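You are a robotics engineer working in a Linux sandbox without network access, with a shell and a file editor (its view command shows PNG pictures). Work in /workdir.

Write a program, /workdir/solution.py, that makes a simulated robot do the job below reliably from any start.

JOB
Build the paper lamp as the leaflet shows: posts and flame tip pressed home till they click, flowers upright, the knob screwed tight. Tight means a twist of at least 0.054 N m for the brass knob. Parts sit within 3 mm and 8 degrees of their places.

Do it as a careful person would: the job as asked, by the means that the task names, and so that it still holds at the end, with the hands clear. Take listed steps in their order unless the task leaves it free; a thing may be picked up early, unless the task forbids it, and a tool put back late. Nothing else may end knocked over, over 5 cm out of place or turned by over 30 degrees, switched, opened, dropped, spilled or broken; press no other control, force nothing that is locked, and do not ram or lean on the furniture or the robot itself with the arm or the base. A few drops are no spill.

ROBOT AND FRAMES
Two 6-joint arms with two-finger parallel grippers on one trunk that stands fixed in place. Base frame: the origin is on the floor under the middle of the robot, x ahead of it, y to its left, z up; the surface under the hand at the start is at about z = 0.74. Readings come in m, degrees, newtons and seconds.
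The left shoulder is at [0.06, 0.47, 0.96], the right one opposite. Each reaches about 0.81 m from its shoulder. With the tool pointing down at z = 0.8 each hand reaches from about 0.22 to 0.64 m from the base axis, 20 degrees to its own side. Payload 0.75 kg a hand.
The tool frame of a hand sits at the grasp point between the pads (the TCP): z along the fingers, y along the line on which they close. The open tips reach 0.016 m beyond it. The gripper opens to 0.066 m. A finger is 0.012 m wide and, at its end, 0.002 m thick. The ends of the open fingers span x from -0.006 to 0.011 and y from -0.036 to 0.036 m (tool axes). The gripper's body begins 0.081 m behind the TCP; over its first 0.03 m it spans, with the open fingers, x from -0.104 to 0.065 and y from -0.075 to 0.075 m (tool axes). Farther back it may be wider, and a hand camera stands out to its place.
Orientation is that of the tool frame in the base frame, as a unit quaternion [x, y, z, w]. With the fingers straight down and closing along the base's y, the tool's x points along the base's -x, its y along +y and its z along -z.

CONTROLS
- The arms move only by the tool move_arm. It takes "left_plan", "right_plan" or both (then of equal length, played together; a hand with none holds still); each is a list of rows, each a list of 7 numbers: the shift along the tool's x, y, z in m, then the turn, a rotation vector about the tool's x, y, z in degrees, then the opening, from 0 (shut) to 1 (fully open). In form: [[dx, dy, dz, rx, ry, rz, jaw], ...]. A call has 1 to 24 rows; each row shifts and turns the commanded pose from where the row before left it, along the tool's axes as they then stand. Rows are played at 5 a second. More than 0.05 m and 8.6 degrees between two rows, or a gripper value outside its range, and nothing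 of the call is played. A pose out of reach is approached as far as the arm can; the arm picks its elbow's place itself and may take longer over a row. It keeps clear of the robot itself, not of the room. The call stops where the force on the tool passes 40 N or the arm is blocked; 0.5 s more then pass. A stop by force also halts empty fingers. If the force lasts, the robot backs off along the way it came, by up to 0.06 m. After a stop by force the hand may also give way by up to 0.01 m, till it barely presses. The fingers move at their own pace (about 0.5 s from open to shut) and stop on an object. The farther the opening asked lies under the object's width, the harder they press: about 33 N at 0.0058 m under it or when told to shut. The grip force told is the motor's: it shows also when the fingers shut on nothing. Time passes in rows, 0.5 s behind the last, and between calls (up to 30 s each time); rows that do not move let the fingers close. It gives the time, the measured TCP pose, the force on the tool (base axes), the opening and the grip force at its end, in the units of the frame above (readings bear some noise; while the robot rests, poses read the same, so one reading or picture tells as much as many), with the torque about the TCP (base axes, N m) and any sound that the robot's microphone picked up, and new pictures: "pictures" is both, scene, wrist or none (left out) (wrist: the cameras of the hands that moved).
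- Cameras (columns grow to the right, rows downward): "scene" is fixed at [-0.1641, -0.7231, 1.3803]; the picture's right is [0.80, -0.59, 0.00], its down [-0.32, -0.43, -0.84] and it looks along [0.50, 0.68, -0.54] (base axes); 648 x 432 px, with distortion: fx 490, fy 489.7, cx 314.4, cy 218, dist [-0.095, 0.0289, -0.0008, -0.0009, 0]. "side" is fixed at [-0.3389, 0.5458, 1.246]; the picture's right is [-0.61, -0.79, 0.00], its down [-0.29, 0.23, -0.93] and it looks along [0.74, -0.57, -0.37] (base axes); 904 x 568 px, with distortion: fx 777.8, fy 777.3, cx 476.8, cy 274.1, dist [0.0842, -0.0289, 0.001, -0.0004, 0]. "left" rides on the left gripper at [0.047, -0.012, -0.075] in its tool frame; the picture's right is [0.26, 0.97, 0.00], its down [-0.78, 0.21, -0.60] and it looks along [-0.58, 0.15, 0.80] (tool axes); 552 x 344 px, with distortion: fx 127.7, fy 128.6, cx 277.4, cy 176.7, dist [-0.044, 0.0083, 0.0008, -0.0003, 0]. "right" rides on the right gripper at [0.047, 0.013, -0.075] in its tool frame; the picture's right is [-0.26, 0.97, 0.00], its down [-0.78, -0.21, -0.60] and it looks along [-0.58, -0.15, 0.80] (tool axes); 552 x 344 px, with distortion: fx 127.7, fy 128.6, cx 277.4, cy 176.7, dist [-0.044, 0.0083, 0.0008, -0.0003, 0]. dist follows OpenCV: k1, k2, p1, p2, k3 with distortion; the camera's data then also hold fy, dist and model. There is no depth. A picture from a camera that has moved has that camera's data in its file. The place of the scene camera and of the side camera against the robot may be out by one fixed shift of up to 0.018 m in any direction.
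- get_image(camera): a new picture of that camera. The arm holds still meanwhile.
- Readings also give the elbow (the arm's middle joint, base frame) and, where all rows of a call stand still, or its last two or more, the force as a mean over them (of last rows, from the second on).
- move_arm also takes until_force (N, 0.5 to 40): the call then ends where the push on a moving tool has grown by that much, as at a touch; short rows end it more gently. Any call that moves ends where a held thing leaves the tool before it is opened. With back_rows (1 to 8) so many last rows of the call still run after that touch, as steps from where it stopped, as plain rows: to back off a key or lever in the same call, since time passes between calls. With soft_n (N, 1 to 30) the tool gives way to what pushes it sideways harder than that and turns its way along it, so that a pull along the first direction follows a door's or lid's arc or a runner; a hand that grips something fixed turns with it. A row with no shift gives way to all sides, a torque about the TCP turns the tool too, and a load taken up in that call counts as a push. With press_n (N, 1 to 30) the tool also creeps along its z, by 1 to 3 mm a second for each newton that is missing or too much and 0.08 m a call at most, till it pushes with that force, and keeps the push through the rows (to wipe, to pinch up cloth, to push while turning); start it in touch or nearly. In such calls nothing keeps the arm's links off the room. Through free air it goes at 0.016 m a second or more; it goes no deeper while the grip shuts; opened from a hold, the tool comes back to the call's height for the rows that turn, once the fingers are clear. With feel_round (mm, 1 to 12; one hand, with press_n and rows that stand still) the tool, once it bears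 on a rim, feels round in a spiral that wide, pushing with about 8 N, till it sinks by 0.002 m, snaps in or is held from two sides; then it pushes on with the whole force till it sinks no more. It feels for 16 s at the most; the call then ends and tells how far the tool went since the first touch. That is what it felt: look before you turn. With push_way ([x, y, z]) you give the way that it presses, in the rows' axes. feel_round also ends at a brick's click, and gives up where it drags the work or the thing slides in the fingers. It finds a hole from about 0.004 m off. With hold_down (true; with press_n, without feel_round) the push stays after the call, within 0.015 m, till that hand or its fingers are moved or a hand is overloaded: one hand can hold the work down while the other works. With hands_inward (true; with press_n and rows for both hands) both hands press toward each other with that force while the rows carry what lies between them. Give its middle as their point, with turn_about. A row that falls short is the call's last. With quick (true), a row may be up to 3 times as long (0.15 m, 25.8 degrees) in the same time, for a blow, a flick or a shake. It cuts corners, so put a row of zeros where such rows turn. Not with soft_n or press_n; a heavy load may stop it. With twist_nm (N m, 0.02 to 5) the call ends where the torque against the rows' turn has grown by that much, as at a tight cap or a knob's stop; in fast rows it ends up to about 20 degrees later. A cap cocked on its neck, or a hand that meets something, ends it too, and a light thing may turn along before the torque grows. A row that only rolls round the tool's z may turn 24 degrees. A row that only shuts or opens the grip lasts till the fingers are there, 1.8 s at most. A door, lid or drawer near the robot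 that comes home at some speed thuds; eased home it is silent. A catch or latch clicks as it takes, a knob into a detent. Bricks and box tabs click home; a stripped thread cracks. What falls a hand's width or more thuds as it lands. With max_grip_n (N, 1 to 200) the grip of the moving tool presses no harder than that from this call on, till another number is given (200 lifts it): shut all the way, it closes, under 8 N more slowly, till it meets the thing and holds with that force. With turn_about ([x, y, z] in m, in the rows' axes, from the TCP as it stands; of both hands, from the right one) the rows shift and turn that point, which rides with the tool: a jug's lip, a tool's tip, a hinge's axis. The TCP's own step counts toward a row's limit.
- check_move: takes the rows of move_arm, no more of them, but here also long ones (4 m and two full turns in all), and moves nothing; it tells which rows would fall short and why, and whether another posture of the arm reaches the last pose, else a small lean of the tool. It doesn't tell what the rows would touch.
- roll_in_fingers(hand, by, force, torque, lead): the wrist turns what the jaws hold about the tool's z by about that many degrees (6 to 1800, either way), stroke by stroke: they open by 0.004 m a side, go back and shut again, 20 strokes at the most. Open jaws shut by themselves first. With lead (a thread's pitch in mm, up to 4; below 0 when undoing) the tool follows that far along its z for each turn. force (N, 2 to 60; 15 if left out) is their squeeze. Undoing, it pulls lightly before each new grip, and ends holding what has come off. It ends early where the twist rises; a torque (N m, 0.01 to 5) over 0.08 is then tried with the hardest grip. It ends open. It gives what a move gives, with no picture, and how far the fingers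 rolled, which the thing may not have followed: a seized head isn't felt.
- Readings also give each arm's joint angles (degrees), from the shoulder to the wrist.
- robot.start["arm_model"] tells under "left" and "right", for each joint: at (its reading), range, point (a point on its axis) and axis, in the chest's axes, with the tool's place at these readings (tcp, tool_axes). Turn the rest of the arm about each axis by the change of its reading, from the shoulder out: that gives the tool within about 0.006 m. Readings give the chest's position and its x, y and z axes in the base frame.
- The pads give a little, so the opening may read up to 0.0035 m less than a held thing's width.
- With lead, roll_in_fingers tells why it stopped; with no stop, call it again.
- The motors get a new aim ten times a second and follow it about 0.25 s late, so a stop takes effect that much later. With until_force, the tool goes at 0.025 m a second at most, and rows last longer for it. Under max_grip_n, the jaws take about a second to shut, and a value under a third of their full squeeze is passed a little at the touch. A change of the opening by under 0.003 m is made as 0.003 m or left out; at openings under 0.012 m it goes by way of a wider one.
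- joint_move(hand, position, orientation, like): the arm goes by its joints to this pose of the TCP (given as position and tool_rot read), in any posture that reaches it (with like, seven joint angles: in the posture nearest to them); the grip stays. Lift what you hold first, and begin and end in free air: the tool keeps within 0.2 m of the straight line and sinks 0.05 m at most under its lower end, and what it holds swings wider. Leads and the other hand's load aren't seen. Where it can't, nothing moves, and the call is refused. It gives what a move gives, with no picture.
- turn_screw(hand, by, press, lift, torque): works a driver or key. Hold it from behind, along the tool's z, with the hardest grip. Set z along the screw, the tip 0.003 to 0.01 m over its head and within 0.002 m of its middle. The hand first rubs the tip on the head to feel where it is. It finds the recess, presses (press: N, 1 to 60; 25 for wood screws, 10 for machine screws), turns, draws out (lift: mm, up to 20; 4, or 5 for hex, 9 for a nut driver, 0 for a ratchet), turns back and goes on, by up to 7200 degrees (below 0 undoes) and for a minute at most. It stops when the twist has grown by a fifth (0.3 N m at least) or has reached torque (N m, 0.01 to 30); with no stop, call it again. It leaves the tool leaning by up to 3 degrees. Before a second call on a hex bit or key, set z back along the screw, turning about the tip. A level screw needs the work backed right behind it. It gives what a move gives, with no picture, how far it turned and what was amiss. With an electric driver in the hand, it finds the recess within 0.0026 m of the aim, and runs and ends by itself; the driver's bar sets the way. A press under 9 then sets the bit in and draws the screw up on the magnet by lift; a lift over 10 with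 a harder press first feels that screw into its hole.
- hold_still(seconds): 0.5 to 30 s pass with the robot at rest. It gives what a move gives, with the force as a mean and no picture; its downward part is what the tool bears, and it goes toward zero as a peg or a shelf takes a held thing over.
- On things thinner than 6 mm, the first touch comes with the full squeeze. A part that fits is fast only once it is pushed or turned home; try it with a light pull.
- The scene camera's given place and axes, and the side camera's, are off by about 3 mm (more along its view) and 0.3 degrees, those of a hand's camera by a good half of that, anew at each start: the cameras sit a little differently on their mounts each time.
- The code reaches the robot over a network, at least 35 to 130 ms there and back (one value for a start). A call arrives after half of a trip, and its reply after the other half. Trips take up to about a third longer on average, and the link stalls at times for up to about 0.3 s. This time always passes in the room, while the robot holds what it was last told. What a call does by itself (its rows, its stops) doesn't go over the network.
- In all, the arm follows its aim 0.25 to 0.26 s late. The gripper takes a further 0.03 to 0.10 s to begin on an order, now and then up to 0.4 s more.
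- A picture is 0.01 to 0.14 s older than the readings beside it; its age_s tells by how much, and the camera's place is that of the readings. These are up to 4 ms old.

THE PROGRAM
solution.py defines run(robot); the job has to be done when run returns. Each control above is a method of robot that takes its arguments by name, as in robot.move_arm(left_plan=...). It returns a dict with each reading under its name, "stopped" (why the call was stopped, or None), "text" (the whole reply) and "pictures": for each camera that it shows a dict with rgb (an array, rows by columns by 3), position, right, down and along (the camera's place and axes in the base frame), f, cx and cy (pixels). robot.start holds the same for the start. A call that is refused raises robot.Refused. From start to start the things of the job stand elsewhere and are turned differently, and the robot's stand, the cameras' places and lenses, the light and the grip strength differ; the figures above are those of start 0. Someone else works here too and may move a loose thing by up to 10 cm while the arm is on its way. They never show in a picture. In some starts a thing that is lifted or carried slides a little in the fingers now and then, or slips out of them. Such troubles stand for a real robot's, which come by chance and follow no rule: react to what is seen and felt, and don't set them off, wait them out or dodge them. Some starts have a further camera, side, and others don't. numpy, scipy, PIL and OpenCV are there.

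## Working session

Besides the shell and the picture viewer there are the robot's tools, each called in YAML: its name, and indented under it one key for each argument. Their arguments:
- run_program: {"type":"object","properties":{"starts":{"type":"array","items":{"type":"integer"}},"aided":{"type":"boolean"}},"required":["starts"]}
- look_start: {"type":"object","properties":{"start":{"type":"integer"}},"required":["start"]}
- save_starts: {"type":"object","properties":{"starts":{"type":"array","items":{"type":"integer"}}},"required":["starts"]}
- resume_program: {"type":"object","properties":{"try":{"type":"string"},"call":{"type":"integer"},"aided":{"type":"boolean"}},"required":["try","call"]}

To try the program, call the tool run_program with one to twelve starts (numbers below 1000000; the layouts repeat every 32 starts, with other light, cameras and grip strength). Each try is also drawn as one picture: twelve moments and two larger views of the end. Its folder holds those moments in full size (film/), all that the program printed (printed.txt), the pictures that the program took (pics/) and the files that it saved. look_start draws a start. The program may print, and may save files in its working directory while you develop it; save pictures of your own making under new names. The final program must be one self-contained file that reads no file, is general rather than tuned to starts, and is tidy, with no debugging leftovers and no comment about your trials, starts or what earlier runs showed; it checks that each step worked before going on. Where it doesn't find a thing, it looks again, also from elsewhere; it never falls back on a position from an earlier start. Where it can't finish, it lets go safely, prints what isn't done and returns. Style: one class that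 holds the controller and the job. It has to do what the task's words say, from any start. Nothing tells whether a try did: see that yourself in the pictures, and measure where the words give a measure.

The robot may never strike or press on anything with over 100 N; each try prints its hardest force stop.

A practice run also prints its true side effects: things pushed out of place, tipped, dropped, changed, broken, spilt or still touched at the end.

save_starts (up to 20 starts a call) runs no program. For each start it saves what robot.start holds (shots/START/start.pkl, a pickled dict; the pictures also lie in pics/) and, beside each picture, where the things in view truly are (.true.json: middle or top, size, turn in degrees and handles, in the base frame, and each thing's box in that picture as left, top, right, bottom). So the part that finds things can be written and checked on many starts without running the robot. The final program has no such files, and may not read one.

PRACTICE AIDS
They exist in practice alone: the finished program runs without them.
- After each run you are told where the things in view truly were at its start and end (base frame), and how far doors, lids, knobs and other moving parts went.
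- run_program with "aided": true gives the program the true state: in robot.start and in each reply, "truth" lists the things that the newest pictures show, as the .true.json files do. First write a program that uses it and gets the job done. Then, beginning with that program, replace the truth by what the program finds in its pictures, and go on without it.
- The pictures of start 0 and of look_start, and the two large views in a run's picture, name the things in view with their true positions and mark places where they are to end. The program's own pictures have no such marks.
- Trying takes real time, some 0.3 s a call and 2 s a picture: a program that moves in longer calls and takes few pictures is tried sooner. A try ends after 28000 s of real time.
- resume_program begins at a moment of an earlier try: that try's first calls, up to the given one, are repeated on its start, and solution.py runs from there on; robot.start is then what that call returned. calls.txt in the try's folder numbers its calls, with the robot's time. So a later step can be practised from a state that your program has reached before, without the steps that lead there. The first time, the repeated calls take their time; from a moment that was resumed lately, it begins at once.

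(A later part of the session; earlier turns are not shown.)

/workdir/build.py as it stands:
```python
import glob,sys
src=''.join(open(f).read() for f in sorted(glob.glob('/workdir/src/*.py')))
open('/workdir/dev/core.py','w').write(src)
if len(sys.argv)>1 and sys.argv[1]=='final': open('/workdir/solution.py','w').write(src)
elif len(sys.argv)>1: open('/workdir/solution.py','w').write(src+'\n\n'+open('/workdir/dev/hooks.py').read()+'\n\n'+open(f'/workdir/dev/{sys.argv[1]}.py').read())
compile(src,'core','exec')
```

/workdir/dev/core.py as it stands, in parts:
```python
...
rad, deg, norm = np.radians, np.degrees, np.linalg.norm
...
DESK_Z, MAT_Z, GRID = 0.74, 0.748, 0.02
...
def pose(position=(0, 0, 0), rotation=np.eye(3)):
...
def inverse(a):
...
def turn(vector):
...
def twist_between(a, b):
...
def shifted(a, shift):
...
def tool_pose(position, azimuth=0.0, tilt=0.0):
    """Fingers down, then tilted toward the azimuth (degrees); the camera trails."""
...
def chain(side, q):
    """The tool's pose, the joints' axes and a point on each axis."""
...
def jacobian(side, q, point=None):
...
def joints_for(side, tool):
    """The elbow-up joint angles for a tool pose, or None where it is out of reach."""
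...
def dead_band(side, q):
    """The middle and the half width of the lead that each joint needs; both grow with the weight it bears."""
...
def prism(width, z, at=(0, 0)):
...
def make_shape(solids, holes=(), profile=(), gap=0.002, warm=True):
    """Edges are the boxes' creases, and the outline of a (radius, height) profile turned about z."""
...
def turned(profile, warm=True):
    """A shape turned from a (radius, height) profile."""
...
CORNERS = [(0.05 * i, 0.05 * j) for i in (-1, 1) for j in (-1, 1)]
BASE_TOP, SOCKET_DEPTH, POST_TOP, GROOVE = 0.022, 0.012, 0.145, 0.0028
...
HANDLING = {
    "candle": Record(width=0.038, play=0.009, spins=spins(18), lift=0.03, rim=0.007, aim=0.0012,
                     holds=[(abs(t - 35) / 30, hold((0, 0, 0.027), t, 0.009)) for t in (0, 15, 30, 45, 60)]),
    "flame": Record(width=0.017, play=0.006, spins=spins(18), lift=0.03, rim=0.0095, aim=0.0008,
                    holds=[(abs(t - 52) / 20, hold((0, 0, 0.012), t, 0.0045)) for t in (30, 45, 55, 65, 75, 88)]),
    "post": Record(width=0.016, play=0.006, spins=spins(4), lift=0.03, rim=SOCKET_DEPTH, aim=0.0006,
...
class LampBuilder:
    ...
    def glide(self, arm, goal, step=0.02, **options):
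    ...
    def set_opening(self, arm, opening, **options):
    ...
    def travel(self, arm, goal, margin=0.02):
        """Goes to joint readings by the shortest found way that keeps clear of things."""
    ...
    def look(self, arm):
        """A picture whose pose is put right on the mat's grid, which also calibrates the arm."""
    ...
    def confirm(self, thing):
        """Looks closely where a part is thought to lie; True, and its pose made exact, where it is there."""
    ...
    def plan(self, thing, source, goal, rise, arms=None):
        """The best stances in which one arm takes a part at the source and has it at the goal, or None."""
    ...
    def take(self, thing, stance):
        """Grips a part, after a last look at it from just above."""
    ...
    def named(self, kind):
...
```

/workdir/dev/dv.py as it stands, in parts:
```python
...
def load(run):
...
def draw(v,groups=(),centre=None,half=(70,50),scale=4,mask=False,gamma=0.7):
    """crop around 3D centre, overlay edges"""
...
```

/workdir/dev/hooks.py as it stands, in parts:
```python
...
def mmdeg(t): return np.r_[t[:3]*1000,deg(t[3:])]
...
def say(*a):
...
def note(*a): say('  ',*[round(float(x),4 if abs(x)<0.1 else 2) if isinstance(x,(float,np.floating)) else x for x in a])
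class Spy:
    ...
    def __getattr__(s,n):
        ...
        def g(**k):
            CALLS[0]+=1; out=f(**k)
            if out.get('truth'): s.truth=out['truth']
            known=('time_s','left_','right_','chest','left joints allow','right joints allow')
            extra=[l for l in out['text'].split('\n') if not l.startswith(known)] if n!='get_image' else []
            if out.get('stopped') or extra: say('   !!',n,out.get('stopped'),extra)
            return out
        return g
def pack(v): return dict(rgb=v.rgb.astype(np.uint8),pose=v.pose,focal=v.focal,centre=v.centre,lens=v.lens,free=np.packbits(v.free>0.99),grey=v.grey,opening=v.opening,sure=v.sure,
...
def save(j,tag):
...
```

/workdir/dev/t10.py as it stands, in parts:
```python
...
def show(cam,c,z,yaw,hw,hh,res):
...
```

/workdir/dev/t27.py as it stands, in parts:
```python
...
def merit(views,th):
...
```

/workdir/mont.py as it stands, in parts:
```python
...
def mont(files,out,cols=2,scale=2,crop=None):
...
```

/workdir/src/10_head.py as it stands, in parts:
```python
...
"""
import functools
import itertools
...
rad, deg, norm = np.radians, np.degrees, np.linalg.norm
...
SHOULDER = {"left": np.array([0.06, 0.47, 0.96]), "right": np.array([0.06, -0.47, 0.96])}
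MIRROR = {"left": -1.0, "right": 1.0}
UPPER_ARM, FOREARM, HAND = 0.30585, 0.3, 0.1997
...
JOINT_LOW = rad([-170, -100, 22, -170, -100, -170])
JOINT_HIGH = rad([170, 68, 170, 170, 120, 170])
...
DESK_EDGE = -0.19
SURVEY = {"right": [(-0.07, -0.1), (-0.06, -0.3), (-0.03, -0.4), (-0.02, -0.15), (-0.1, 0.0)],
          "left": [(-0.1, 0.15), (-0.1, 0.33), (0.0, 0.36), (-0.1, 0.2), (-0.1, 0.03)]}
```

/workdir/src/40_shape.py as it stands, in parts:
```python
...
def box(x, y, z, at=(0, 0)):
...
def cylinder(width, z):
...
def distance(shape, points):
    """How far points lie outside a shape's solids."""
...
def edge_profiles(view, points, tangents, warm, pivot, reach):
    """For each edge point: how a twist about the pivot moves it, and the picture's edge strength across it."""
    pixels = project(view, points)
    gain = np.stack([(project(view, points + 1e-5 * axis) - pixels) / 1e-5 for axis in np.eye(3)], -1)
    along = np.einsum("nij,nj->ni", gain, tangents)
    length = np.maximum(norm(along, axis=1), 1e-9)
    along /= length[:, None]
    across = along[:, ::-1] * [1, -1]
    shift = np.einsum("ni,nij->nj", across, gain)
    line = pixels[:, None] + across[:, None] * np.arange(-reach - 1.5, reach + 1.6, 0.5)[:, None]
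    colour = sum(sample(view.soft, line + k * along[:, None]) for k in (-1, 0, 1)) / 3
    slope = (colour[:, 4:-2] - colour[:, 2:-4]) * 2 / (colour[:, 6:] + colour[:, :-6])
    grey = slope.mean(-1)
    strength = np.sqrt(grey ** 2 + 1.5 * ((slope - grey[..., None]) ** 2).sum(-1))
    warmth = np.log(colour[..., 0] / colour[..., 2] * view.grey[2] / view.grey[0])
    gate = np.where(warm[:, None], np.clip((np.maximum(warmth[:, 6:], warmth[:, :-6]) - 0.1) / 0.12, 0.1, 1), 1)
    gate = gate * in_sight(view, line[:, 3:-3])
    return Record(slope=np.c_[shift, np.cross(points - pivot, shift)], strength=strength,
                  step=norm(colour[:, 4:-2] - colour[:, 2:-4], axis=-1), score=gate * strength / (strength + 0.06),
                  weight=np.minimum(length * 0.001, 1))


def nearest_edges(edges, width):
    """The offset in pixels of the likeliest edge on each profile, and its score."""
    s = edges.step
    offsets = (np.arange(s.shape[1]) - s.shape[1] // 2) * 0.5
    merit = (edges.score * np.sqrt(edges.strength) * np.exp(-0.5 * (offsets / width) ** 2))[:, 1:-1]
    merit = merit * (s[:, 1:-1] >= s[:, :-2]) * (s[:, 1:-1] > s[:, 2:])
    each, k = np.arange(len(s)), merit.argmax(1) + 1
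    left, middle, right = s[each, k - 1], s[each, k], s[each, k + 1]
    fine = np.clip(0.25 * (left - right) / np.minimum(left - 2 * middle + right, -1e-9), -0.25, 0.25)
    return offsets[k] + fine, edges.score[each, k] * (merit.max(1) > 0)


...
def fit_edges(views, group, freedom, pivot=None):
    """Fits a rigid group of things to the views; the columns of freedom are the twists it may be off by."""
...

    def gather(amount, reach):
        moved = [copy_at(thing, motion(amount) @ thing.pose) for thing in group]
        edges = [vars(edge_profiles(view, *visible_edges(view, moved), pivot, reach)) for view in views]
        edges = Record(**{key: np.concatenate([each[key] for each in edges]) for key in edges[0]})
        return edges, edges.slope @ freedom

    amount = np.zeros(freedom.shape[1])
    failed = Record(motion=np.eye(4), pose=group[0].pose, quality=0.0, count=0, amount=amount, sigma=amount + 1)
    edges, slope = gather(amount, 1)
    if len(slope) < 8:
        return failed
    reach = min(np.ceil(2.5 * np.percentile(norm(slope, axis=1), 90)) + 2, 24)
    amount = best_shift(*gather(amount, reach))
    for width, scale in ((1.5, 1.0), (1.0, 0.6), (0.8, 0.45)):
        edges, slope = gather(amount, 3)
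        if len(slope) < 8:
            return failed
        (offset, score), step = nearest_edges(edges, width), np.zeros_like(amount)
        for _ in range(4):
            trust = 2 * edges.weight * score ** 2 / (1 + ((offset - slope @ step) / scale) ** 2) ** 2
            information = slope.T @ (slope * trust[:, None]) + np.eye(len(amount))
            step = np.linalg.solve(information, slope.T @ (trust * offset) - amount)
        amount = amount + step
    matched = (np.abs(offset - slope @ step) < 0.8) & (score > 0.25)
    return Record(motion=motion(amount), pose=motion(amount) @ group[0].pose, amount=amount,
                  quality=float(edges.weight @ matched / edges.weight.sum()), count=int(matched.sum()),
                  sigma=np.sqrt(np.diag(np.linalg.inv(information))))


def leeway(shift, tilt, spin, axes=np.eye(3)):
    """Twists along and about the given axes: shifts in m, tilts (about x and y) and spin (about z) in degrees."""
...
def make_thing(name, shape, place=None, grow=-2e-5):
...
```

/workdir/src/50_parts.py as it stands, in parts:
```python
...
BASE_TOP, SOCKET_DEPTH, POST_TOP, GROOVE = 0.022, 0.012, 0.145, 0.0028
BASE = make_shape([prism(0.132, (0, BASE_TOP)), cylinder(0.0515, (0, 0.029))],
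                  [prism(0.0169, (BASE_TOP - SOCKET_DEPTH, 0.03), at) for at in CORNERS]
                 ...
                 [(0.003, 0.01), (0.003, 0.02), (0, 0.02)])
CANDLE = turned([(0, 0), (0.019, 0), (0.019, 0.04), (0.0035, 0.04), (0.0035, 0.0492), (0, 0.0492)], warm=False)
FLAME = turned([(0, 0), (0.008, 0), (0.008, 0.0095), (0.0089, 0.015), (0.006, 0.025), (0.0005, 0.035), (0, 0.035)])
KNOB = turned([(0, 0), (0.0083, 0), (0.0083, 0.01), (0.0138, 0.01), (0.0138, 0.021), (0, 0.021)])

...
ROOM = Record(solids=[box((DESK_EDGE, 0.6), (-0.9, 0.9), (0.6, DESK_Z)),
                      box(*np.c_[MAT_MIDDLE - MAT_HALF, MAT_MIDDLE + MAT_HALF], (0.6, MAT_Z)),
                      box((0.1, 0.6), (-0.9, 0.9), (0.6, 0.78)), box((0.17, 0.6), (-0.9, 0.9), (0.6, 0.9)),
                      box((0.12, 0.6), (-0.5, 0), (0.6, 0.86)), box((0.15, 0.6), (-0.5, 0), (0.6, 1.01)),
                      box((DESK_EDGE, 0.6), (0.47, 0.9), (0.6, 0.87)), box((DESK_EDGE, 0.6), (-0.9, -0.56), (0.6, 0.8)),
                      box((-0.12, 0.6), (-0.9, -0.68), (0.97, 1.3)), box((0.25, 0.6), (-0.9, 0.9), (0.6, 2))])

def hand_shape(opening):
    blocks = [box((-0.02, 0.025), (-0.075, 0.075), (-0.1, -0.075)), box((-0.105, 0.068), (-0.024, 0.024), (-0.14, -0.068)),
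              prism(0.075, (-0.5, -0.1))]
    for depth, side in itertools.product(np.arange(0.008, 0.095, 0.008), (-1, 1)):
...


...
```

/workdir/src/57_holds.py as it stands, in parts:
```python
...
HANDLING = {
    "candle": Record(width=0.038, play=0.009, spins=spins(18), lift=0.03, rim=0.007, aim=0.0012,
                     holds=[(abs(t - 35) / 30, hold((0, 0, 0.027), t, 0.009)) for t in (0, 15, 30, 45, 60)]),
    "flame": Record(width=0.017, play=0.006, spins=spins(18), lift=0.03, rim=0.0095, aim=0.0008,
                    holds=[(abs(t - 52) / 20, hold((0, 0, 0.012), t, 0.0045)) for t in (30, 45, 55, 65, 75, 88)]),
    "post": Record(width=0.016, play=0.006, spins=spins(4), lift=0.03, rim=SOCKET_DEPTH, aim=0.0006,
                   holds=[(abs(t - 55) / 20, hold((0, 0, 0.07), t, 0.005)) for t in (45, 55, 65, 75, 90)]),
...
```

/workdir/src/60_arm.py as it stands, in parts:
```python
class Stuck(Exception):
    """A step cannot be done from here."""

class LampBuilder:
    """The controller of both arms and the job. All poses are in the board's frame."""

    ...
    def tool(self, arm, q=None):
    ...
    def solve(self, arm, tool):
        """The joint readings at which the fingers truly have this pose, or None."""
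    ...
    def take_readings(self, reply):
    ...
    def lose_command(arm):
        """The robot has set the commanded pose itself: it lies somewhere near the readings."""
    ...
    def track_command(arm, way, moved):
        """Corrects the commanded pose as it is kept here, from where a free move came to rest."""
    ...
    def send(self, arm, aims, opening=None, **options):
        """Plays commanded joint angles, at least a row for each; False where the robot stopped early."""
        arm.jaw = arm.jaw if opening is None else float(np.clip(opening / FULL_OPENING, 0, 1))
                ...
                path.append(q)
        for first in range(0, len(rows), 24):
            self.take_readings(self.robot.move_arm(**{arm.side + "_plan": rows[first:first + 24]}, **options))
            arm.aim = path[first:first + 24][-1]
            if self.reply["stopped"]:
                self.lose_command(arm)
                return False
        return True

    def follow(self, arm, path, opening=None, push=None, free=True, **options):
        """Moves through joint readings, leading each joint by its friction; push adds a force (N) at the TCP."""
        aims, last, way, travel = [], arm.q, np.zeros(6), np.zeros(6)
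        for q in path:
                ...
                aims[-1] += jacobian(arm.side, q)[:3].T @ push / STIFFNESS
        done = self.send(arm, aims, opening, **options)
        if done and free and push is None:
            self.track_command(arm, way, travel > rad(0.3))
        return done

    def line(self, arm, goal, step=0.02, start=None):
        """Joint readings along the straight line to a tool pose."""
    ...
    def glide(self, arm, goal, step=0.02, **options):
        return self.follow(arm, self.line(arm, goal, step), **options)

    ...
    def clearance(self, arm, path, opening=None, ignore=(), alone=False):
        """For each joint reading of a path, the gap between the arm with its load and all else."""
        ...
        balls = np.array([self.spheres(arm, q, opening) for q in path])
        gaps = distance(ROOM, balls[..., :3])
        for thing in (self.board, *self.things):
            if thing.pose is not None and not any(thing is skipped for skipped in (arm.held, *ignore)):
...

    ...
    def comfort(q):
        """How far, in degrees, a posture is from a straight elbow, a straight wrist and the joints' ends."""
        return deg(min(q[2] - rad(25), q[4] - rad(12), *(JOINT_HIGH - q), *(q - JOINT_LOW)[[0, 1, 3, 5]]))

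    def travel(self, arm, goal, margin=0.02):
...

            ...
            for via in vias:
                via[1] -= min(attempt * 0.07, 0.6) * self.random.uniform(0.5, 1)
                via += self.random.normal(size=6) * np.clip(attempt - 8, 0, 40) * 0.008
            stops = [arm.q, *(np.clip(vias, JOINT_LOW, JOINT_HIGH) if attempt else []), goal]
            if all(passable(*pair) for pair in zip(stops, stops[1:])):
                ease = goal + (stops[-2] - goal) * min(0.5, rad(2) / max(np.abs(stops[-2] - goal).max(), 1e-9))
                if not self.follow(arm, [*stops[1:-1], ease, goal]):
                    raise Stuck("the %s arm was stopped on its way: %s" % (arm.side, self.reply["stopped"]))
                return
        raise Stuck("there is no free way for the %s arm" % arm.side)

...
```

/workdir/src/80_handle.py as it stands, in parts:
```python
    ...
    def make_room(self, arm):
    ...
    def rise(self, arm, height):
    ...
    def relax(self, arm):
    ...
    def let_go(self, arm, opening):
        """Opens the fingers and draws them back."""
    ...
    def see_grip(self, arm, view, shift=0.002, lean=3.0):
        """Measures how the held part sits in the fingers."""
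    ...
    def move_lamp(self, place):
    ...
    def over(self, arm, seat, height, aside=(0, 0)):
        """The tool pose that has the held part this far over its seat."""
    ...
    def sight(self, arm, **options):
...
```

```bash
cd /workdir && cat > dev/e7.py <<'E'
RESUME='012_start14/state_candle.pkl'
@guarded
def run(j):
    th=j.named('flame')[0]; way=HANDLING['flame']; seat=pose(Z*(BASE_TOP+0.04))
    assert j.confirm(th)
    p=j.plan(th,th.pose,j.lamp[0].pose@seat,way.rim+0.02); arm=p.arm
    j.set_opening(arm,0.029)
    f=j.follow
    def follow(arm,path,*a,**k):
        say('path',deg(arm.q),deg(np.array(path))); r=f(arm,path,*a,**k); say('got',j.reply['left_joint angles'],deg(arm.aim)); return r
    j.follow=follow
    j.travel(arm,p.take.path[2])
    last=chain('left',arm.aim)[0]
    for name,T in [('z%d'%k,last@pose(Z*0.01*k)) for k in (1,4)]+[(n+str(s),shifted(last,a*0.03*s)) for n,a in zip('xyz',np.eye(3)) for s in(1,-1)]+[('r'+n+str(s),last@pose([0,0,0],turn(a*0.2*s))) for n,a in zip('xyz',np.eye(3)) for s in(1,-1)]:
        s=twist_between(np.eye(4),inverse(last)@T)
        say(name,deg(joints_for('left',T)),j.robot.r.check_move(left_plan=[[*map(float,s[:3]),*map(float,deg(s[3:])),0.44]])['text'][30:130])
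    for c in ('scene','side'):
        try: j.robot.get_image(camera=c)
        except Exception as e: say(e)
E
python3 build.py e7
```

```text
(no output)
```

resume_program:
  try: "012_start14"
  call: 56

```text
start 14: the program ran to its end; ended at 99 s after 24 calls; force stops 0; side effects: none; picture: runs/015_start14/film.png
truly, at the start (base frame, m): battery candle middle [0.31, 0.079, 0.773], turned 41.0 degrees; paper pane middle [0.435, 0.135, 0.815], turned 0.0 degrees; paper pane middle [0.435, 0.183, 0.815], turned 0.0 degrees; paper pane middle [0.435, 0.231, 0.815], turned 0.0 degrees; paper pane middle [0.435, 0.279, 0.815], turned 0.0 degrees; lattice lid middle [0.429, -0.436, 0.758], turned 9.0 degrees; flame tip middle [0.339, 0.252, 0.757], turned -89.0 degrees; grooved post middle [0.295, -0.189, 0.766], turned -149.0 degrees; grooved post middle [0.343, -0.189, 0.766], turned -149.0 degrees; grooved post middle [0.391, -0.189, 0.766], turned -149.0 degrees; grooved post middle [0.439, -0.189, 0.766], turned -149.0 degrees; brass knob middle [0.317, 0.0, 0.759], turned 122.0 degrees; wind-up radio crank middle [0.44, 0.553, 0.839], turned to -0.0 degrees (shut 0.0, open 360.0); lamp base middle [0.42, 0.0, 0.762], turned -90.0 degrees; fifty yen coin middle [0.555, 0.348, 0.745], turned -31.0 degrees; fifty yen coin middle [0.561, 0.312, 0.745], turned 141.0 degrees
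truly, at the end (base frame, m): battery candle middle [0.421, 0.001, 0.795], turned 81.0 degrees; paper pane middle [0.435, 0.135, 0.815], turned 0.0 degrees; paper pane middle [0.435, 0.183, 0.815], turned 0.0 degrees; paper pane middle [0.435, 0.231, 0.815], turned 0.0 degrees; paper pane middle [0.435, 0.279, 0.815], turned 0.0 degrees; lattice lid middle [0.429, -0.436, 0.758], turned 9.0 degrees; flame tip middle [0.343, 0.252, 0.757], turned -11.0 degrees; grooved post middle [0.295, -0.189, 0.766], turned -153.0 degrees; grooved post middle [0.343, -0.189, 0.766], turned -153.0 degrees; grooved post middle [0.391, -0.189, 0.766], turned -153.0 degrees; grooved post middle [0.439, -0.189, 0.766], turned -153.0 degrees; brass knob middle [0.317, 0.0, 0.759], turned 122.0 degrees; washers drawer middle [0.381, -0.704, 1.083], slid to 0.0 (shut 0.0, open 0.095); spares drawer middle [0.381, -0.704, 1.024], slid to 0.0 (shut 0.0, open 0.095); cells drawer middle [0.381, -0.704, 1.142], slid to -0.0 (shut 0.0, open 0.095); wind-up radio crank middle [0.44, 0.553, 0.839], turned to -0.0 degrees (shut 0.0, open 360.0)
truly, parts that move: wind-up radio crank turns from 0 (shut) to 360 (open) degrees: -0 at the start, -0 to -0 on the way, -0 at the end; spares drawer slides from 0 (shut) to 95 (open) mm: 0 at the start, 0 to 0 on the way, 0 at the end; cash box left dial turns from 0 (shut) to 324 (open) degrees: 0 at the start, 0 to 0 on the way, 0 at the end; calculator plus button slides from 0 (shut) to 2 (open) mm: -0 at the start, -0 to -0 on the way, -0 at the end; calculator equals button slides from 0 (shut) to 2 (open) mm: -0 at the start, -0 to -0 on the way, -0 at the end; washers drawer slides from 0 (shut) to 95 (open) mm: 0 at the start, 0 to 0 on the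 way, 0 at the end; cells drawer slides from 0 (shut) to 95 (open) mm: -0 at the start, -0 to -0 on the way, -0 at the end; calculator zero button slides from 0 (shut) to 2 (open) mm: -0 at the start, -0 to -0 on the way, -0 at the end
```

```bash
cd /workdir && cut -c1-400 runs/015*/log.txt; ls runs/015*/pics | tail -4
```

```text
[  82.8 #59]    look 0 left sure [-0.14  0.20  0.12 -0.09  0.10 -0.22]
[  85.4 #61]    look 1 left sure [-0.25 -0.35 -0.35 -0.12  0.03 -0.26]
[  85.4 #61]    confirm flame 0.9 0.81 [ 4.14 -0.11 -0.53]
[  86.8 #62] path [  48.47   12.33  149.88 -134.78   24.95  158.43] [[  52.61   -6.71  145.06 -163.07   -3.96  161.13]
 [  37.03  -36.15  165.12   57.53   43.32   44.63]
 [  13.97   17.66  135.30   69.32   39.38   40.68]
 [  13.11   19.66  134.19   69.75   39.23   40.54]]
[  96.5 #64]    !! move_arm None ["left hand out of reach, approached as far as the arm can: row 1 (row 1: the arm would meet the robot's body; short by 0.004 m and 1.0 degrees)"]
[  97.3 #64] got [39.7, -30.6, 0.0, 161.2, 17.1, 34.5, 66.0] [ 32.42 -22.94 155.95  28.87  39.98  64.33]
[  97.3 #64] z1 [ 33.53 -20.37 156.56  30.77  36.84  62.90] w 1 (row 1: the arm would meet the robot's body; short by 0.01 m and 0.0 degrees; no clear posture r
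[  97.3 #64] z4 [ 36.73 -11.87 157.76  39.51  27.73  55.55] w 1 (row 1: the arm would meet the robot's body; short by 0.04 m and 0.0 degrees; no clear posture r
[  97.3 #64] x1 [ 27.38 -17.14 151.41  29.86  40.68  58.48] 
[  97.3 #64] x-1 [ 39.36 -29.13 159.98  26.79  39.48  73.07] w 1 (row 1: the arm would meet the robot's body; short by 0.03 m and 0.0 degrees; no clear posture r
[  97.3 #64] y1 [ 22.25 -26.34 158.27  28.66  44.56  55.34] w 1 (row 1: the arm would meet the robot's body; short by 0.03 m and 0.0 degrees; no clear posture r
[  97.3 #64] y-1 [ 40.73 -18.87 152.85  28.43  36.25  72.16] 
[  97.3 #64] z1 [ 32.42 -28.74 152.53  24.58  48.23  70.29] 
[  97.3 #64] z-1 [ 32.42 -15.44 158.63  36.55  31.39  54.90] w 1 (row 1: the arm would meet the robot's body; short by 0.03 m and 0.0 degrees; no clear posture r
[  97.3 #64] rx1 [ 32.13 -30.04 163.49  39.35  29.79  55.29] w 1 (row 1: the arm would meet the robot's body; short by 0.0 m and 12.0 degrees; no clear posture r
[  97.3 #64] rx-1 [ 33.31 -15.20 148.59  22.69  49.92  69.45] 
[  97.3 #64] ry1 [ 19.75 -17.33 155.85  43.72  48.05  39.80] 
[  97.3 #64] ry-1 [ 46.61 -24.31 154.88   6.13  37.09  96.40] 
[  97.3 #64] rz1 [ 32.42 -22.94 155.95  28.87  39.98  52.87] 
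[  97.3 #64] rz-1 [ 32.42 -22.94 155.95  28.87  39.98  75.79] w 1 (row 1: the arm would meet the robot's body; short by 0.0 m and 11.0 degrees; another posture of
094_scene.json
094_scene.png
095_side.json
095_side.png
```

```bash
cd /workdir && python3 - <<'E'
s=open('src/60_arm.py').read()
s=s.replace('''        for first in range(0, len(rows), 24):
            self.take_readings(self.robot.move_arm(**{arm.side + "_plan": rows[first:first + 24]}, **options))
            arm.aim = path[first:first + 24][-1]
            if self.reply["stopped"]:
                self.lose_command(arm)
                return False
        return True
''','''        for first in range(0, len(rows), 24):
            plan = {arm.side + "_plan": rows[first:first + 24]}
            if len(rows) > 5 and "fall short" in self.robot.check_move(**plan)["text"]:
                raise Unreachable("the %s arm would fall short" % arm.side)
            self.take_readings(self.robot.move_arm(**plan, **options))
            arm.aim = path[first:first + 24][-1]
            if self.reply["stopped"] or "out of reach" in self.reply["text"]:
                self.lose_command(arm)
                raise Stuck("the %s arm stopped: %s" % (arm.side, self.reply["stopped"] or "out of reach"))
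''')
s=s.replace('''at least a row for each; False where the robot stopped early."""''','''at least a row for each."""''')
s=s.replace('''        done = self.send(arm, aims, opening, **options)
        if done and free and push is None:
            self.track_command(arm, way, travel > rad(0.3))
        return done
''','''        self.send(arm, aims, opening, **options)
        if free and push is None:
            self.track_command(arm, way, travel > rad(0.3))
''')
s=s.replace("        return self.follow(arm, self.line(arm, goal, step), **options)","        self.follow(arm, self.line(arm, goal, step), **options)")
s=s.replace('''class LampBuilder:''','''class Unreachable(Stuck):
    """The robot would not play a move; nothing of it was sent."""


class LampBuilder:''')
s=s.replace('''        gaps = distance(ROOM, balls[..., :3])
''','''        own = balls[..., :3] - arm.errors[12:]
        upper = np.array([chain(arm.side, q)[2][2] for q in path])[:, None] - SHOULDER[arm.side]
        along = np.clip(((own - SHOULDER[arm.side]) * upper).sum(-1) / UPPER_ARM ** 2, 0, 1)
        gaps = norm(own - SHOULDER[arm.side] - along[..., None] * upper, axis=-1) - 0.06
        gaps[:, -7:] = 1
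        gaps = np.minimum.reduce([gaps, distance(ROOM, balls[..., :3]), distance(TRUNK, own),
                                  distance(PEDESTAL, own - SHOULDER[arm.side])])
''')
s=s.replace("q[4] - rad(12), *(JOINT_HIGH - q)","q[4] - rad(12), rad(158) - q[2], *(JOINT_HIGH - q)")
s=s.replace('''            stops = [arm.q, *(np.clip(vias, JOINT_LOW, JOINT_HIGH) if attempt else []), goal]''','''                via[2], via[4] = min(via[2], rad(152)), max(via[4], rad(18))
            stops = [arm.q, *(np.clip(vias, JOINT_LOW, JOINT_HIGH) if attempt else []), goal]''')
s=s.replace('''                if not self.follow(arm, [*stops[1:-1], ease, goal]):
                    raise Stuck("the %s arm was stopped on its way: %s" % (arm.side, self.reply["stopped"]))
                return
''','''                with contextlib.suppress(Unreachable):
                    return self.follow(arm, [*stops[1:-1], ease, goal])
''')
s=s.replace('''                via[1] -= min(attempt * 0.07, 0.6) * self.random.uniform(0.5, 1)
''','''                via[1:3] -= min(attempt * 0.07, 0.6) * self.random.uniform((0.3, 0), (1, 0.7))
''')
open('src/60_arm.py','w').write(s)
s=open('src/10_head.py').read().replace("import functools","import contextlib\nimport functools"); open('src/10_head.py','w').write(s)
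s=open('src/50_parts.py').read()
s=s.replace('''

def hand_shape''','''TRUNK = Record(solids=[box((-0.5, 0.178), (-0.62, 0.62), (0, 0.836))])
PEDESTAL = Record(solids=[cylinder(0.31, (-0.3, -0.11)), cylinder(0.22, (-0.3, 0.04))])


def hand_shape''',1)
open('src/50_parts.py','w').write(s)
s=open('src/40_shape.py').read()
s=s.replace("strength=strength,\n","strength=strength, sign=np.sign(grey),\n")
s=s.replace("on each profile, and its score.","on each profile, its score, and its brighter side.")
s=s.replace("edges.score[each, k] * (merit.max(1) > 0)\n","edges.score[each, k] * (merit.max(1) > 0), edges.sign[each, k]\n")
s=s.replace('''        (offset, score), step = nearest_edges(edges, width), np.zeros_like(amount)
        for _ in range(4):
            trust = 2 * edges.weight * score ** 2 / (1 + ((offset - slope @ step) / scale) ** 2) ** 2
            information = slope.T @ (slope * trust[:, None]) + np.eye(len(amount))
            step = np.linalg.solve(information, slope.T @ (trust * offset) - amount)
        amount = amount + step
''','''        offset, score, brighter = nearest_edges(edges, width)
        slope = np.c_[slope, BLOOM * brighter]
        step = np.zeros(slope.shape[1])
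        for _ in range(4):
            trust = 2 * edges.weight * score ** 2 / (1 + ((offset - slope @ step) / scale) ** 2) ** 2
            information = slope.T @ (slope * trust[:, None]) + np.eye(len(step))
            step = np.linalg.solve(information, slope.T @ (trust * offset) - np.r_[amount, 0])
        amount = amount + step[:-1]
''')
s=s.replace("sigma=np.sqrt(np.diag(np.linalg.inv(information))))","sigma=np.sqrt(np.diag(np.linalg.inv(information)))[:-1], bloom=step[-1] * BLOOM)")
s=s.replace("amount=amount, sigma=amount + 1)","amount=amount, sigma=amount + 1, bloom=0)")
open('src/40_shape.py','w').write(s)
s=open('src/10_head.py').read().replace("SURVEY =","BLOOM = 0.3  # how far, in pixels, bright areas may spread over their edges\nSURVEY ="); open('src/10_head.py','w').write(s)
s=open('dev/hooks.py').read()
s=s.replace("if n!='get_image' else []","if n!='get_image' else []\n            if n=='check_move':\n                if 'fall short' in out['text']: say('   !! check',out['text'][:160])\n                return out")
s=s.replace("CALLS[0]+=1; out=f(**k)","CALLS[0]+=1; out=f(**k)")
open('dev/hooks.py','w').write(s)
E
python3 build.py; grep -c . runs/014_start9/calls.txt; sed -n 1,6p runs/014_start9/calls.txt; cd dev; cat > t34.py <<'E'
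from dv import *
d,_=pickle.load(open('../runs/012_start14/state_candle.pkl','rb')); j=object.__new__(LampBuilder); vars(j).update(d)
for q in ([32.42,-22.94,155.95,28.87,39.98,64.33],[27.38,-17.14,151.41,29.86,40.68,58.48],[32.42,-28.74,152.53,24.58,48.23,70.29],[33.53,-20.37,156.56,30.77,36.84,62.90]):
    print(j.clearance(j.left,[rad(q)],0.029))
for a in j.arms: print(j.clearance(a,[joints_for(a.side, tool_pose([0.24, -0.42 * MIRROR[a.side], 1.06]))],0.066))
V=load('012_start14')
for v in V[13:22]:
    th=make_thing('candle',CANDLE,v.tool@v.grip); f=fit_edges([v],[th],leeway(0.002,1,0)); print(v.n,f.quality,mmdeg(twist_between(th.pose,f.pose)),f.bloom)
E
python3 t34.py
```

```text
144
1 3.9 s move_arm
2 5.1 s move_arm
3 5.2 s check_move
4 5.4 s check_move
5 5.5 s check_move
6 5.6 s check_move
[-0.01]
[ 0.01]
[-0.01]
[-0.01]
[ 0.08]
[ 0.08]
13 0.8241466610140933 [-0.59 -0.68  1.47 -0.50  1.12 -0.00] -0.08425318489432364
14 0.8490079687347917 [ 0.06 -0.04 -0.10  0.31  0.01  0.00] 0.020587025129410713
15 0.8147052389543377 [-0.07 -0.22  0.24  0.08  0.08  0.00] 0.15043843706222304
16 0.8296990158124751 [-0.13 -0.39  0.19 -0.21  0.06 -0.00] 0.08317678897965469
17 0.8658324020373982 [-0.05 -0.10 -0.01 -0.04  0.02 -0.00] 0.13622507916496993
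18 0.858934106562793 [ 0.05  0.14  0.21  0.23 -0.01  0.00] 0.12160923275689821
19 0.8770037658470424 [ 0.24  0.52 -0.18  0.14 -0.21  0.00] -0.05043476870962909
20 0.6802999960536128 [-0.04 -0.39 -0.22 -0.42  0.50 -0.00] 0.06826513226554437
21 0.7705898220485203 [-0.14 -0.53  0.28 -1.00  0.26 -0.00] 0.09347763505034888
```

```bash
cd /workdir/dev; cat > show.py <<'E'
# show.py run half scale cols n1 n2 ... : crops round the held part's origin (or TCP) with overlays
from dv import *
run=sys.argv[1]; h=int(sys.argv[2]); sc=float(sys.argv[3]); cols=int(sys.argv[4]); V=load(run); ims=[]
for a in sys.argv[5:]:
    v=V[int(a.rstrip('r'))]; held=[b for b in v.blockers if b.name==v.held]; lamp=[b for b in v.blockers if b.name in v.lamp]
    c=held[0].pose[:3,3] if held else v.tool[:3,3]
    ims.append(draw(v,[] if a.endswith('r') else [g for g in (held,lamp) if g],c if h else None,(h,int(h*0.8)),sc))
mont(ims,'/workdir/pics/a.png',cols,1)
E
python3 show.py 012_start14 56 4 3 13 16 21
```

```text
(no output)
```

View /workdir/pics/a.png

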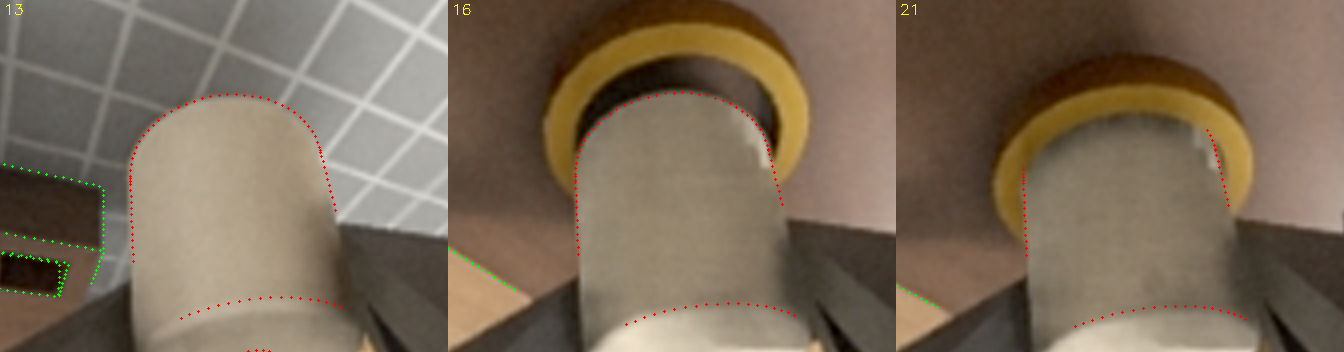

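```bash
cd /workdir/dev; cat > t35.py <<'E'
from t27 import *
def opt(D,mk,p,steps=(0.8,0.4,0.2),free=leeway((0.0006,0.0006,0),0,0)):
    p=np.array(p,float)
    f=lambda p:np.mean([merit(vs,make_thing(n,mk(p*1e-3),P)) for n,vs,P in D])
    for s in steps:
        sh=mk(p*1e-3); D=[(n,vs,fit_edges(vs,[make_thing(n,sh,P)],free).pose) for n,vs,P in D]; cur=f(p)
        for i in range(len(p)):
            best=max([(f(p+np.eye(len(p))[i]*s*k),k) for k in(-3,-2,-1,1,2,3)]+[(cur,0)]); cur=best[0]; p[i]+=s*best[1]
        print(p,round(cur,3),flush=True)
    return p
if __name__=='__main__':
  if sys.argv[1]=='candle':
    D=[]
    for run in ['011_start4','011_start1','011_start13']:
        V=load(run); vs=[v for v in V if v.tag=='battery candle']; t=[t for t in vs[0].truth if t['name']=='battery candle'][0]
        D.append(('candle',vs,pose([*(np.array(t['centre'])-V[0].B)[:2],MAT_Z])))
    V=load('012_start14'); D.append(('candle',V[10:13],pose([-.11,.079,MAT_Z]))); D.append(('candle',V[21:23],pose([.001,.001,.770])))
    opt(D,lambda p:turned([(0,0),(p[0],0),(p[0],p[1]),(p[2],p[1]),(p[2],p[3]),(0,p[3])],False),[19,41,3.5,49])
    D=[]
    for run in ['011_start19','011_start1','011_start13','011_start12','011_start16']:
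        V=load(run); vs=[v for v in V if v.tag=='brass knob']; t=[t for t in vs[0].truth if t['name']=='brass knob'][0]
        D.append(('knob',vs,pose([*(np.array(t['centre'])-V[0].B)[:2],MAT_Z])))
    opt(D,lambda p:turned([(0,0),(p[0],0),(p[0],p[1]),(p[2],p[1]),(p[2],p[3]),(0,p[3])]),[8.3,10,13.8,21])
  else:
    D=[]
    for run in ['011_start4','011_start1','011_start13','011_start12']:
        V=load(run); D.append(('base',[v for v in V if v.tag=='ring'],pose([0,0,MAT_Z])))
    V=load('012_start14'); D.append(('base',V[14:18],pose([0,0,MAT_Z])))
    opt(D,lambda p:make_shape([cylinder(2*p[0]-.0004,(0,p[2]))],[cylinder(2*p[1]+.0004,(0.022,0.04))],[(p[0],0.022),(p[0],p[2]),(p[1],p[2]),(p[1],0.022)]),[26,20.3,28.5])
    D=[]
    for run in ['011_start4','011_start1','011_start13','011_start12']:
        V=load(run); D.append(('base',[v for v in V if v.tag in('socket',)],pose([0,0,MAT_Z])))
    opt(D,lambda p:make_shape([prism(p[0],(0,p[1]))],[prism(p[2],(p[3],0.04),at) for at in CORNERS]),[132,22,16.9,10],(0.3,0.15))
E
(python3 t35.py ring > /tmp/f.txt &); python3 t35.py candle; sleep 25; cat /tmp/f.txt
```

```text
Traceback (most recent call last):
  File "/workdir/dev/t35.py", line 18, in <module>
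    opt(D,lambda p:turned([(0,0),(p[0],0),(p[0],p[1]),(p[2],p[1]),(p[2],p[3]),(0,p[3])],False),[19,41,3.5,49])
    ~~~^^^^^^^^^^^^^^^^^^^^^^^^^^^^^^^^^^^^^^^^^^^^^^^^^^^^^^^^^^^^^^^^^^^^^^^^^^^^^^^^^^^^^^^^^^^^^^^^^^^^^^^
  File "/workdir/dev/t35.py", line 6, in opt
    sh=mk(p*1e-3); D=[(n,vs,fit_edges(vs,[make_thing(n,sh,P)],free).pose) for n,vs,P in D]; cur=f(p)
                                                                                                ~^^^
  File "/workdir/dev/t35.py", line 4, in <lambda>
    f=lambda p:np.mean([merit(vs,make_thing(n,mk(p*1e-3),P)) for n,vs,P in D])
                        ~~~~~^^^^^^^^^^^^^^^^^^^^^^^^^^^^^^^
  File "/workdir/dev/t27.py", line 11, in merit
    off,sc=nearest_edges(e,1.0)
    ^^^^^^
ValueError: too many values to unpack (expected 2)
Traceback (most recent call last):
  File "/workdir/dev/t35.py", line 29, in <module>
    opt(D,lambda p:make_shape([cylinder(2*p[0]-.0004,(0,p[2]))],[cylinder(2*p[1]+.0004,(0.022,0.04))],[(p[0],0.022),(p[0],p[2]),(p[1],p[2]),(p[1],0.022)]),[26,20.3,28.5])
    ~~~^^^^^^^^^^^^^^^^^^^^^^^^^^^^^^^^^^^^^^^^^^^^^^^^^^^^^^^^^^^^^^^^^^^^^^^^^^^^^^^^^^^^^^^^^^^^^^^^^^^^^^^^^^^^^^^^^^^^^^^^^^^^^^^^^^^^^^^^^^^^^^^^^^^^^^^^^^^^^^^^^^^
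  File "/workdir/dev/t35.py", line 6, in opt
    sh=mk(p*1e-3); D=[(n,vs,fit_edges(vs,[make_thing(n,sh,P)],free).pose) for n,vs,P in D]; cur=f(p)
                                                                                                ~^^^
  File "/workdir/dev/t35.py", line 4, in <lambda>
    f=lambda p:np.mean([merit(vs,make_thing(n,mk(p*1e-3),P)) for n,vs,P in D])
                        ~~~~~^^^^^^^^^^^^^^^^^^^^^^^^^^^^^^^
  File "/workdir/dev/t27.py", line 11, in merit
    off,sc=nearest_edges(e,1.0)
    ^^^^^^
ValueError: too many values to unpack (expected 2)
```

```bash
cd /workdir/dev; sed -i 's/off,sc=nearest/off,sc,_=nearest/' t27.py; python3 t35.py ring > /tmp/f.txt 2>&1 & python3 t35.py candle; wait; cat /tmp/f.txt
```

```text
[ 19.00  41.00   3.50  48.20] 0.487
[ 19.00  41.00   3.10  49.00] 0.492
[ 19.00  41.00   3.30  48.80] 0.492
[  8.30  12.40  13.80  21.00] 0.487
[  8.70  12.40  13.80  20.60] 0.506
[  8.70  12.20  13.80  20.60] 0.513
[ 25.20  19.50  27.70] 0.369
[ 24.80  19.50  28.10] 0.593
[ 24.80  19.50  28.30] 0.669
[ 131.40   21.70   16.90    9.10] 0.475
[ 131.40   21.70   16.90    8.65] 0.489
```

```bash
cd /workdir && python3 - <<'E'
s=open('src/50_parts.py').read()
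a=s.index('BASE = make_shape'); b=s.index('POST = ')
s=s[:a]+'''BASE = make_shape([prism(0.1316, (0, 0.0218)), cylinder(0.0492, (0, 0.0284))],
                  [prism(0.0169, (BASE_TOP - SOCKET_DEPTH, 0.03), at) for at in CORNERS]
                  + [cylinder(0.0395, (0.0218, 0.03))],
                  [(0.03, 0.022), (0.0248, 0.022), (0.0248, 0.0285), (0.0195, 0.0285), (0.0195, 0.022), (0, 0.022)])
'''+s[b:]
s=s.replace("(0.019, 0.04), (0.0035, 0.04), (0.0035, 0.0492), (0, 0.0492)","(0.019, 0.0414), (0.0034, 0.0414), (0.0034, 0.049), (0, 0.049)")
s=s.replace("(0.0083, 0), (0.0083, 0.01), (0.0138, 0.01), (0.0138, 0.021), (0, 0.021)","(0.0086, 0), (0.0086, 0.012), (0.0138, 0.012), (0.0138, 0.0208), (0, 0.0208)")
open('src/50_parts.py','w').write(s)
s=open('src/57_holds.py').read()
s=s.replace("rim=0.007, aim=0.0012","rim=0.007, aim=0.0006").replace("rim=0.0095, aim=0.0008","rim=0.008, aim=0.0007").replace("rim=SOCKET_DEPTH, aim=0.0006","rim=SOCKET_DEPTH, aim=0.0005")
open('src/57_holds.py','w').write(s)
s=open('src/80_handle.py').read()
s+='''
    def landing(self, arm, seat, height):
        """Where the held part meets this height over its seat when the shoulder alone lowers it, and the turn for it."""
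        way = jacobian(arm.side, arm.q + arm.errors[:6], arm.held.pose[:3, 3] - arm.errors[12:])[:3, 1]
        offset = self.offset(arm, seat)
        angle = (height - offset[2]) / way[2]
        return (offset + way * angle)[:2], angle

    def hover(self, arm, seat, rim, aside, tolerance):
        """Brings the held part just over the rim, so that it would land this far aside of its seat."""
        drift = self.landing(arm, seat, self.offset(arm, seat)[2] - 0.003)[0] - self.offset(arm, seat)[:2]
        for attempt in range(6):
            path = [self.solve(arm, self.over(arm, seat, rim + height, aside - drift)) for height in (0.006, 0.003)]
            if any(q is None for q in path):
                raise Stuck("the seat is out of reach")
            self.follow(arm, path[attempt > 0:], free=attempt > 0 or self.offset(arm, seat)[2] > rim + 0.002)
            miss = self.landing(arm, seat, rim)[0] - aside
            note("hover", 1e3 * miss, 1e3 * (self.offset(arm, seat)[2] - rim))
            if norm(miss) < tolerance * (1 + 0.15 * attempt) and self.offset(arm, seat)[2] > rim + 0.001:
                return

    def peck(self, arm, seat, height):
        """Lowers the held part by the shoulder alone; the friction holds the other joints, the wrist braced."""
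        middle, half = dead_band(arm.side, arm.q)
        lead = 0.6 * np.clip(-8 * jacobian(arm.side, arm.q)[2], -1, 1) * [0, 0, 0.5, 1, 1, 1]
        lead[1] = 1
        aim = arm.q + middle + lead * half
        aim[1] += self.landing(arm, seat, height)[1]
        self.send(arm, [aim])
'''
open('src/80_handle.py','w').write(s)
E
cat > dev/e5.py <<'E'
RESUME='012_start14/state_candle.pkl'
def trial(j,name,seat,press):
    th=[t for t in j.named(name) if t not in j.lamp][0] if 0 else [t for t in j.named(name) if not any(t is u for u in j.lamp)][0]; way=HANDLING[name]
    if name!='post': assert j.confirm(th)
    t0=time.process_time(); p=j.plan(th,th.pose,j.lamp[0].pose@seat,way.rim+0.02); arm=p.arm
    say('plan',name,arm.side,p.cost,deg(p.take.path[1]),deg(p.place.path[1]),deg(np.arccos(-p.take.grasp[2,2])))
    j.make_room(arm); j.take(th,p.take); j.rise(arm,way.lift); j.see_grip(arm,j.look(arm))
    seat=seat@p.place.spin
    j.travel(arm,j.solve(arm,j.over(arm,seat,way.rim+0.012))); j.sight(arm); say('offset',j.offset(arm,seat)*1e3)
    for k in range(8):
        j.hover(arm,seat,way.rim,np.zeros(2),0.0004)
        j.peck(arm,seat,way.rim-0.005); a=j.offset(arm,seat)*1e3; j.sight(arm,shift=0.001,lean=1); say('PECK',a,j.offset(arm,seat)*1e3,j.reply[arm.side+'_contact_force'])
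        if j.offset(arm,seat)[2]<way.rim-0.0025: break
    j.glide(arm,j.over(arm,seat,-0.002),0.003,push=-Z*1.0); say('down',j.offset(arm,seat)*1e3,j.reply[arm.side+'_contact_force'])
    for f in press:
        j.follow(arm,[arm.q],push=-Z*f); say('press',f,j.offset(arm,seat)*1e3,j.reply[arm.side+'_contact_force'],j.reply.get('sound'))
    j.relax(arm); j.sight(arm); say('end',j.offset(arm,seat)*1e3)
    j.let_go(arm,way.width+2*way.play); th.seat=seat; j.lamp.append(th); j.move_lamp(j.lamp[0].pose); j.look(arm)
@guarded
def run(j):
    trial(j,'flame',pose(Z*(BASE_TOP+0.042)),[4,8,12,16,20,25]); save(j,'flame')
    trial(j,'post',pose([-0.05,-0.05,0.01]),[4,8,12,16,20,25]); save(j,'post')
E
python3 build.py e5
```

```text
(no output)
```

resume_program:
  try: "012_start14"
  call: 56

```text
start 14: the program ran to its end; ended at 223 s after 157 calls; force stops 0; side effects: none; picture: runs/016_start14/film.png
truly, at the start (base frame, m): battery candle middle [0.31, 0.079, 0.773], turned 41.0 degrees; paper pane middle [0.435, 0.135, 0.815], turned 0.0 degrees; paper pane middle [0.435, 0.183, 0.815], turned 0.0 degrees; paper pane middle [0.435, 0.231, 0.815], turned 0.0 degrees; paper pane middle [0.435, 0.279, 0.815], turned 0.0 degrees; lattice lid middle [0.429, -0.436, 0.758], turned 9.0 degrees; flame tip middle [0.339, 0.252, 0.757], turned -89.0 degrees; grooved post middle [0.295, -0.189, 0.766], turned -149.0 degrees; grooved post middle [0.343, -0.189, 0.766], turned -149.0 degrees; grooved post middle [0.391, -0.189, 0.766], turned -149.0 degrees; grooved post middle [0.439, -0.189, 0.766], turned -149.0 degrees; brass knob middle [0.317, 0.0, 0.759], turned 122.0 degrees; wind-up radio crank middle [0.44, 0.553, 0.839], turned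 to -0.0 degrees (shut 0.0, open 360.0); lamp base middle [0.42, 0.0, 0.762], turned -90.0 degrees; fifty yen coin middle [0.555, 0.348, 0.745], turned -31.0 degrees; fifty yen coin middle [0.561, 0.312, 0.745], turned 141.0 degrees
truly, at the end (base frame, m): battery candle middle [0.422, 0.001, 0.795], turned 83.0 degrees; paper pane middle [0.435, 0.135, 0.815], turned 0.0 degrees; paper pane middle [0.435, 0.183, 0.815], turned 0.0 degrees; paper pane middle [0.435, 0.231, 0.815], turned 0.0 degrees; paper pane middle [0.435, 0.279, 0.815], turned 0.0 degrees; lattice lid middle [0.429, -0.436, 0.758], turned 9.0 degrees; flame tip middle [0.422, 0.001, 0.829], turned -154.0 degrees; grooved post middle [0.371, -0.049, 0.834], turned 1.0 degrees; grooved post middle [0.343, -0.189, 0.766], turned -154.0 degrees; grooved post middle [0.391, -0.189, 0.766], turned -154.0 degrees; grooved post middle [0.439, -0.189, 0.766], turned -154.0 degrees; brass knob middle [0.317, 0.0, 0.759], turned 122.0 degrees; lamp base middle [0.421, 0.002, 0.762], turned -90.0 degrees; grey craft board middle [0.385, 0.0, 0.758], turned -90.0 degrees; calculator plus button middle [0.541, 0.109, 0.756], slid to -0.0 (shut 0.0, open 0.002); shop receipt middle [0.6, 0.015, 0.741], its own corners [[0.538, 0.041, 0.74], [0.542, -0.019, 0.74], [0.662, -0.011, 0.74], [0.658, 0.049, 0.741]], 100% lying open
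truly, parts that move: wind-up radio crank turns from 0 (shut) to 360 (open) degrees: -0 at the start, -0 to -0 on the way, -0 at the end; calculator plus button slides from 0 (shut) to 2 (open) mm: -0 at the start, -0 to -0 on the way, -0 at the end; washers drawer slides from 0 (shut) to 95 (open) mm: 0 at the start, 0 to 0 on the way, 0 at the end; spares drawer slides from 0 (shut) to 95 (open) mm: 0 at the start, 0 to 0 on the way, 0 at the end; cells drawer slides from 0 (shut) to 95 (open) mm: -0 at the start, -0 to -0 on the way, -0 at the end; calculator clear button slides from 0 (shut) to 2 (open) mm: -0 at the start, -0 to -0 on the way, -0 at the end; calculator zero button slides from 0 (shut) to 2 (open) mm: -0 at the start, -0 to -0 on the way, -0 at the end; calculator equals button slides from 0 (shut) to 2 (open) mm: -0 at the start, -0 to -0 on the way, -0 at the end
```

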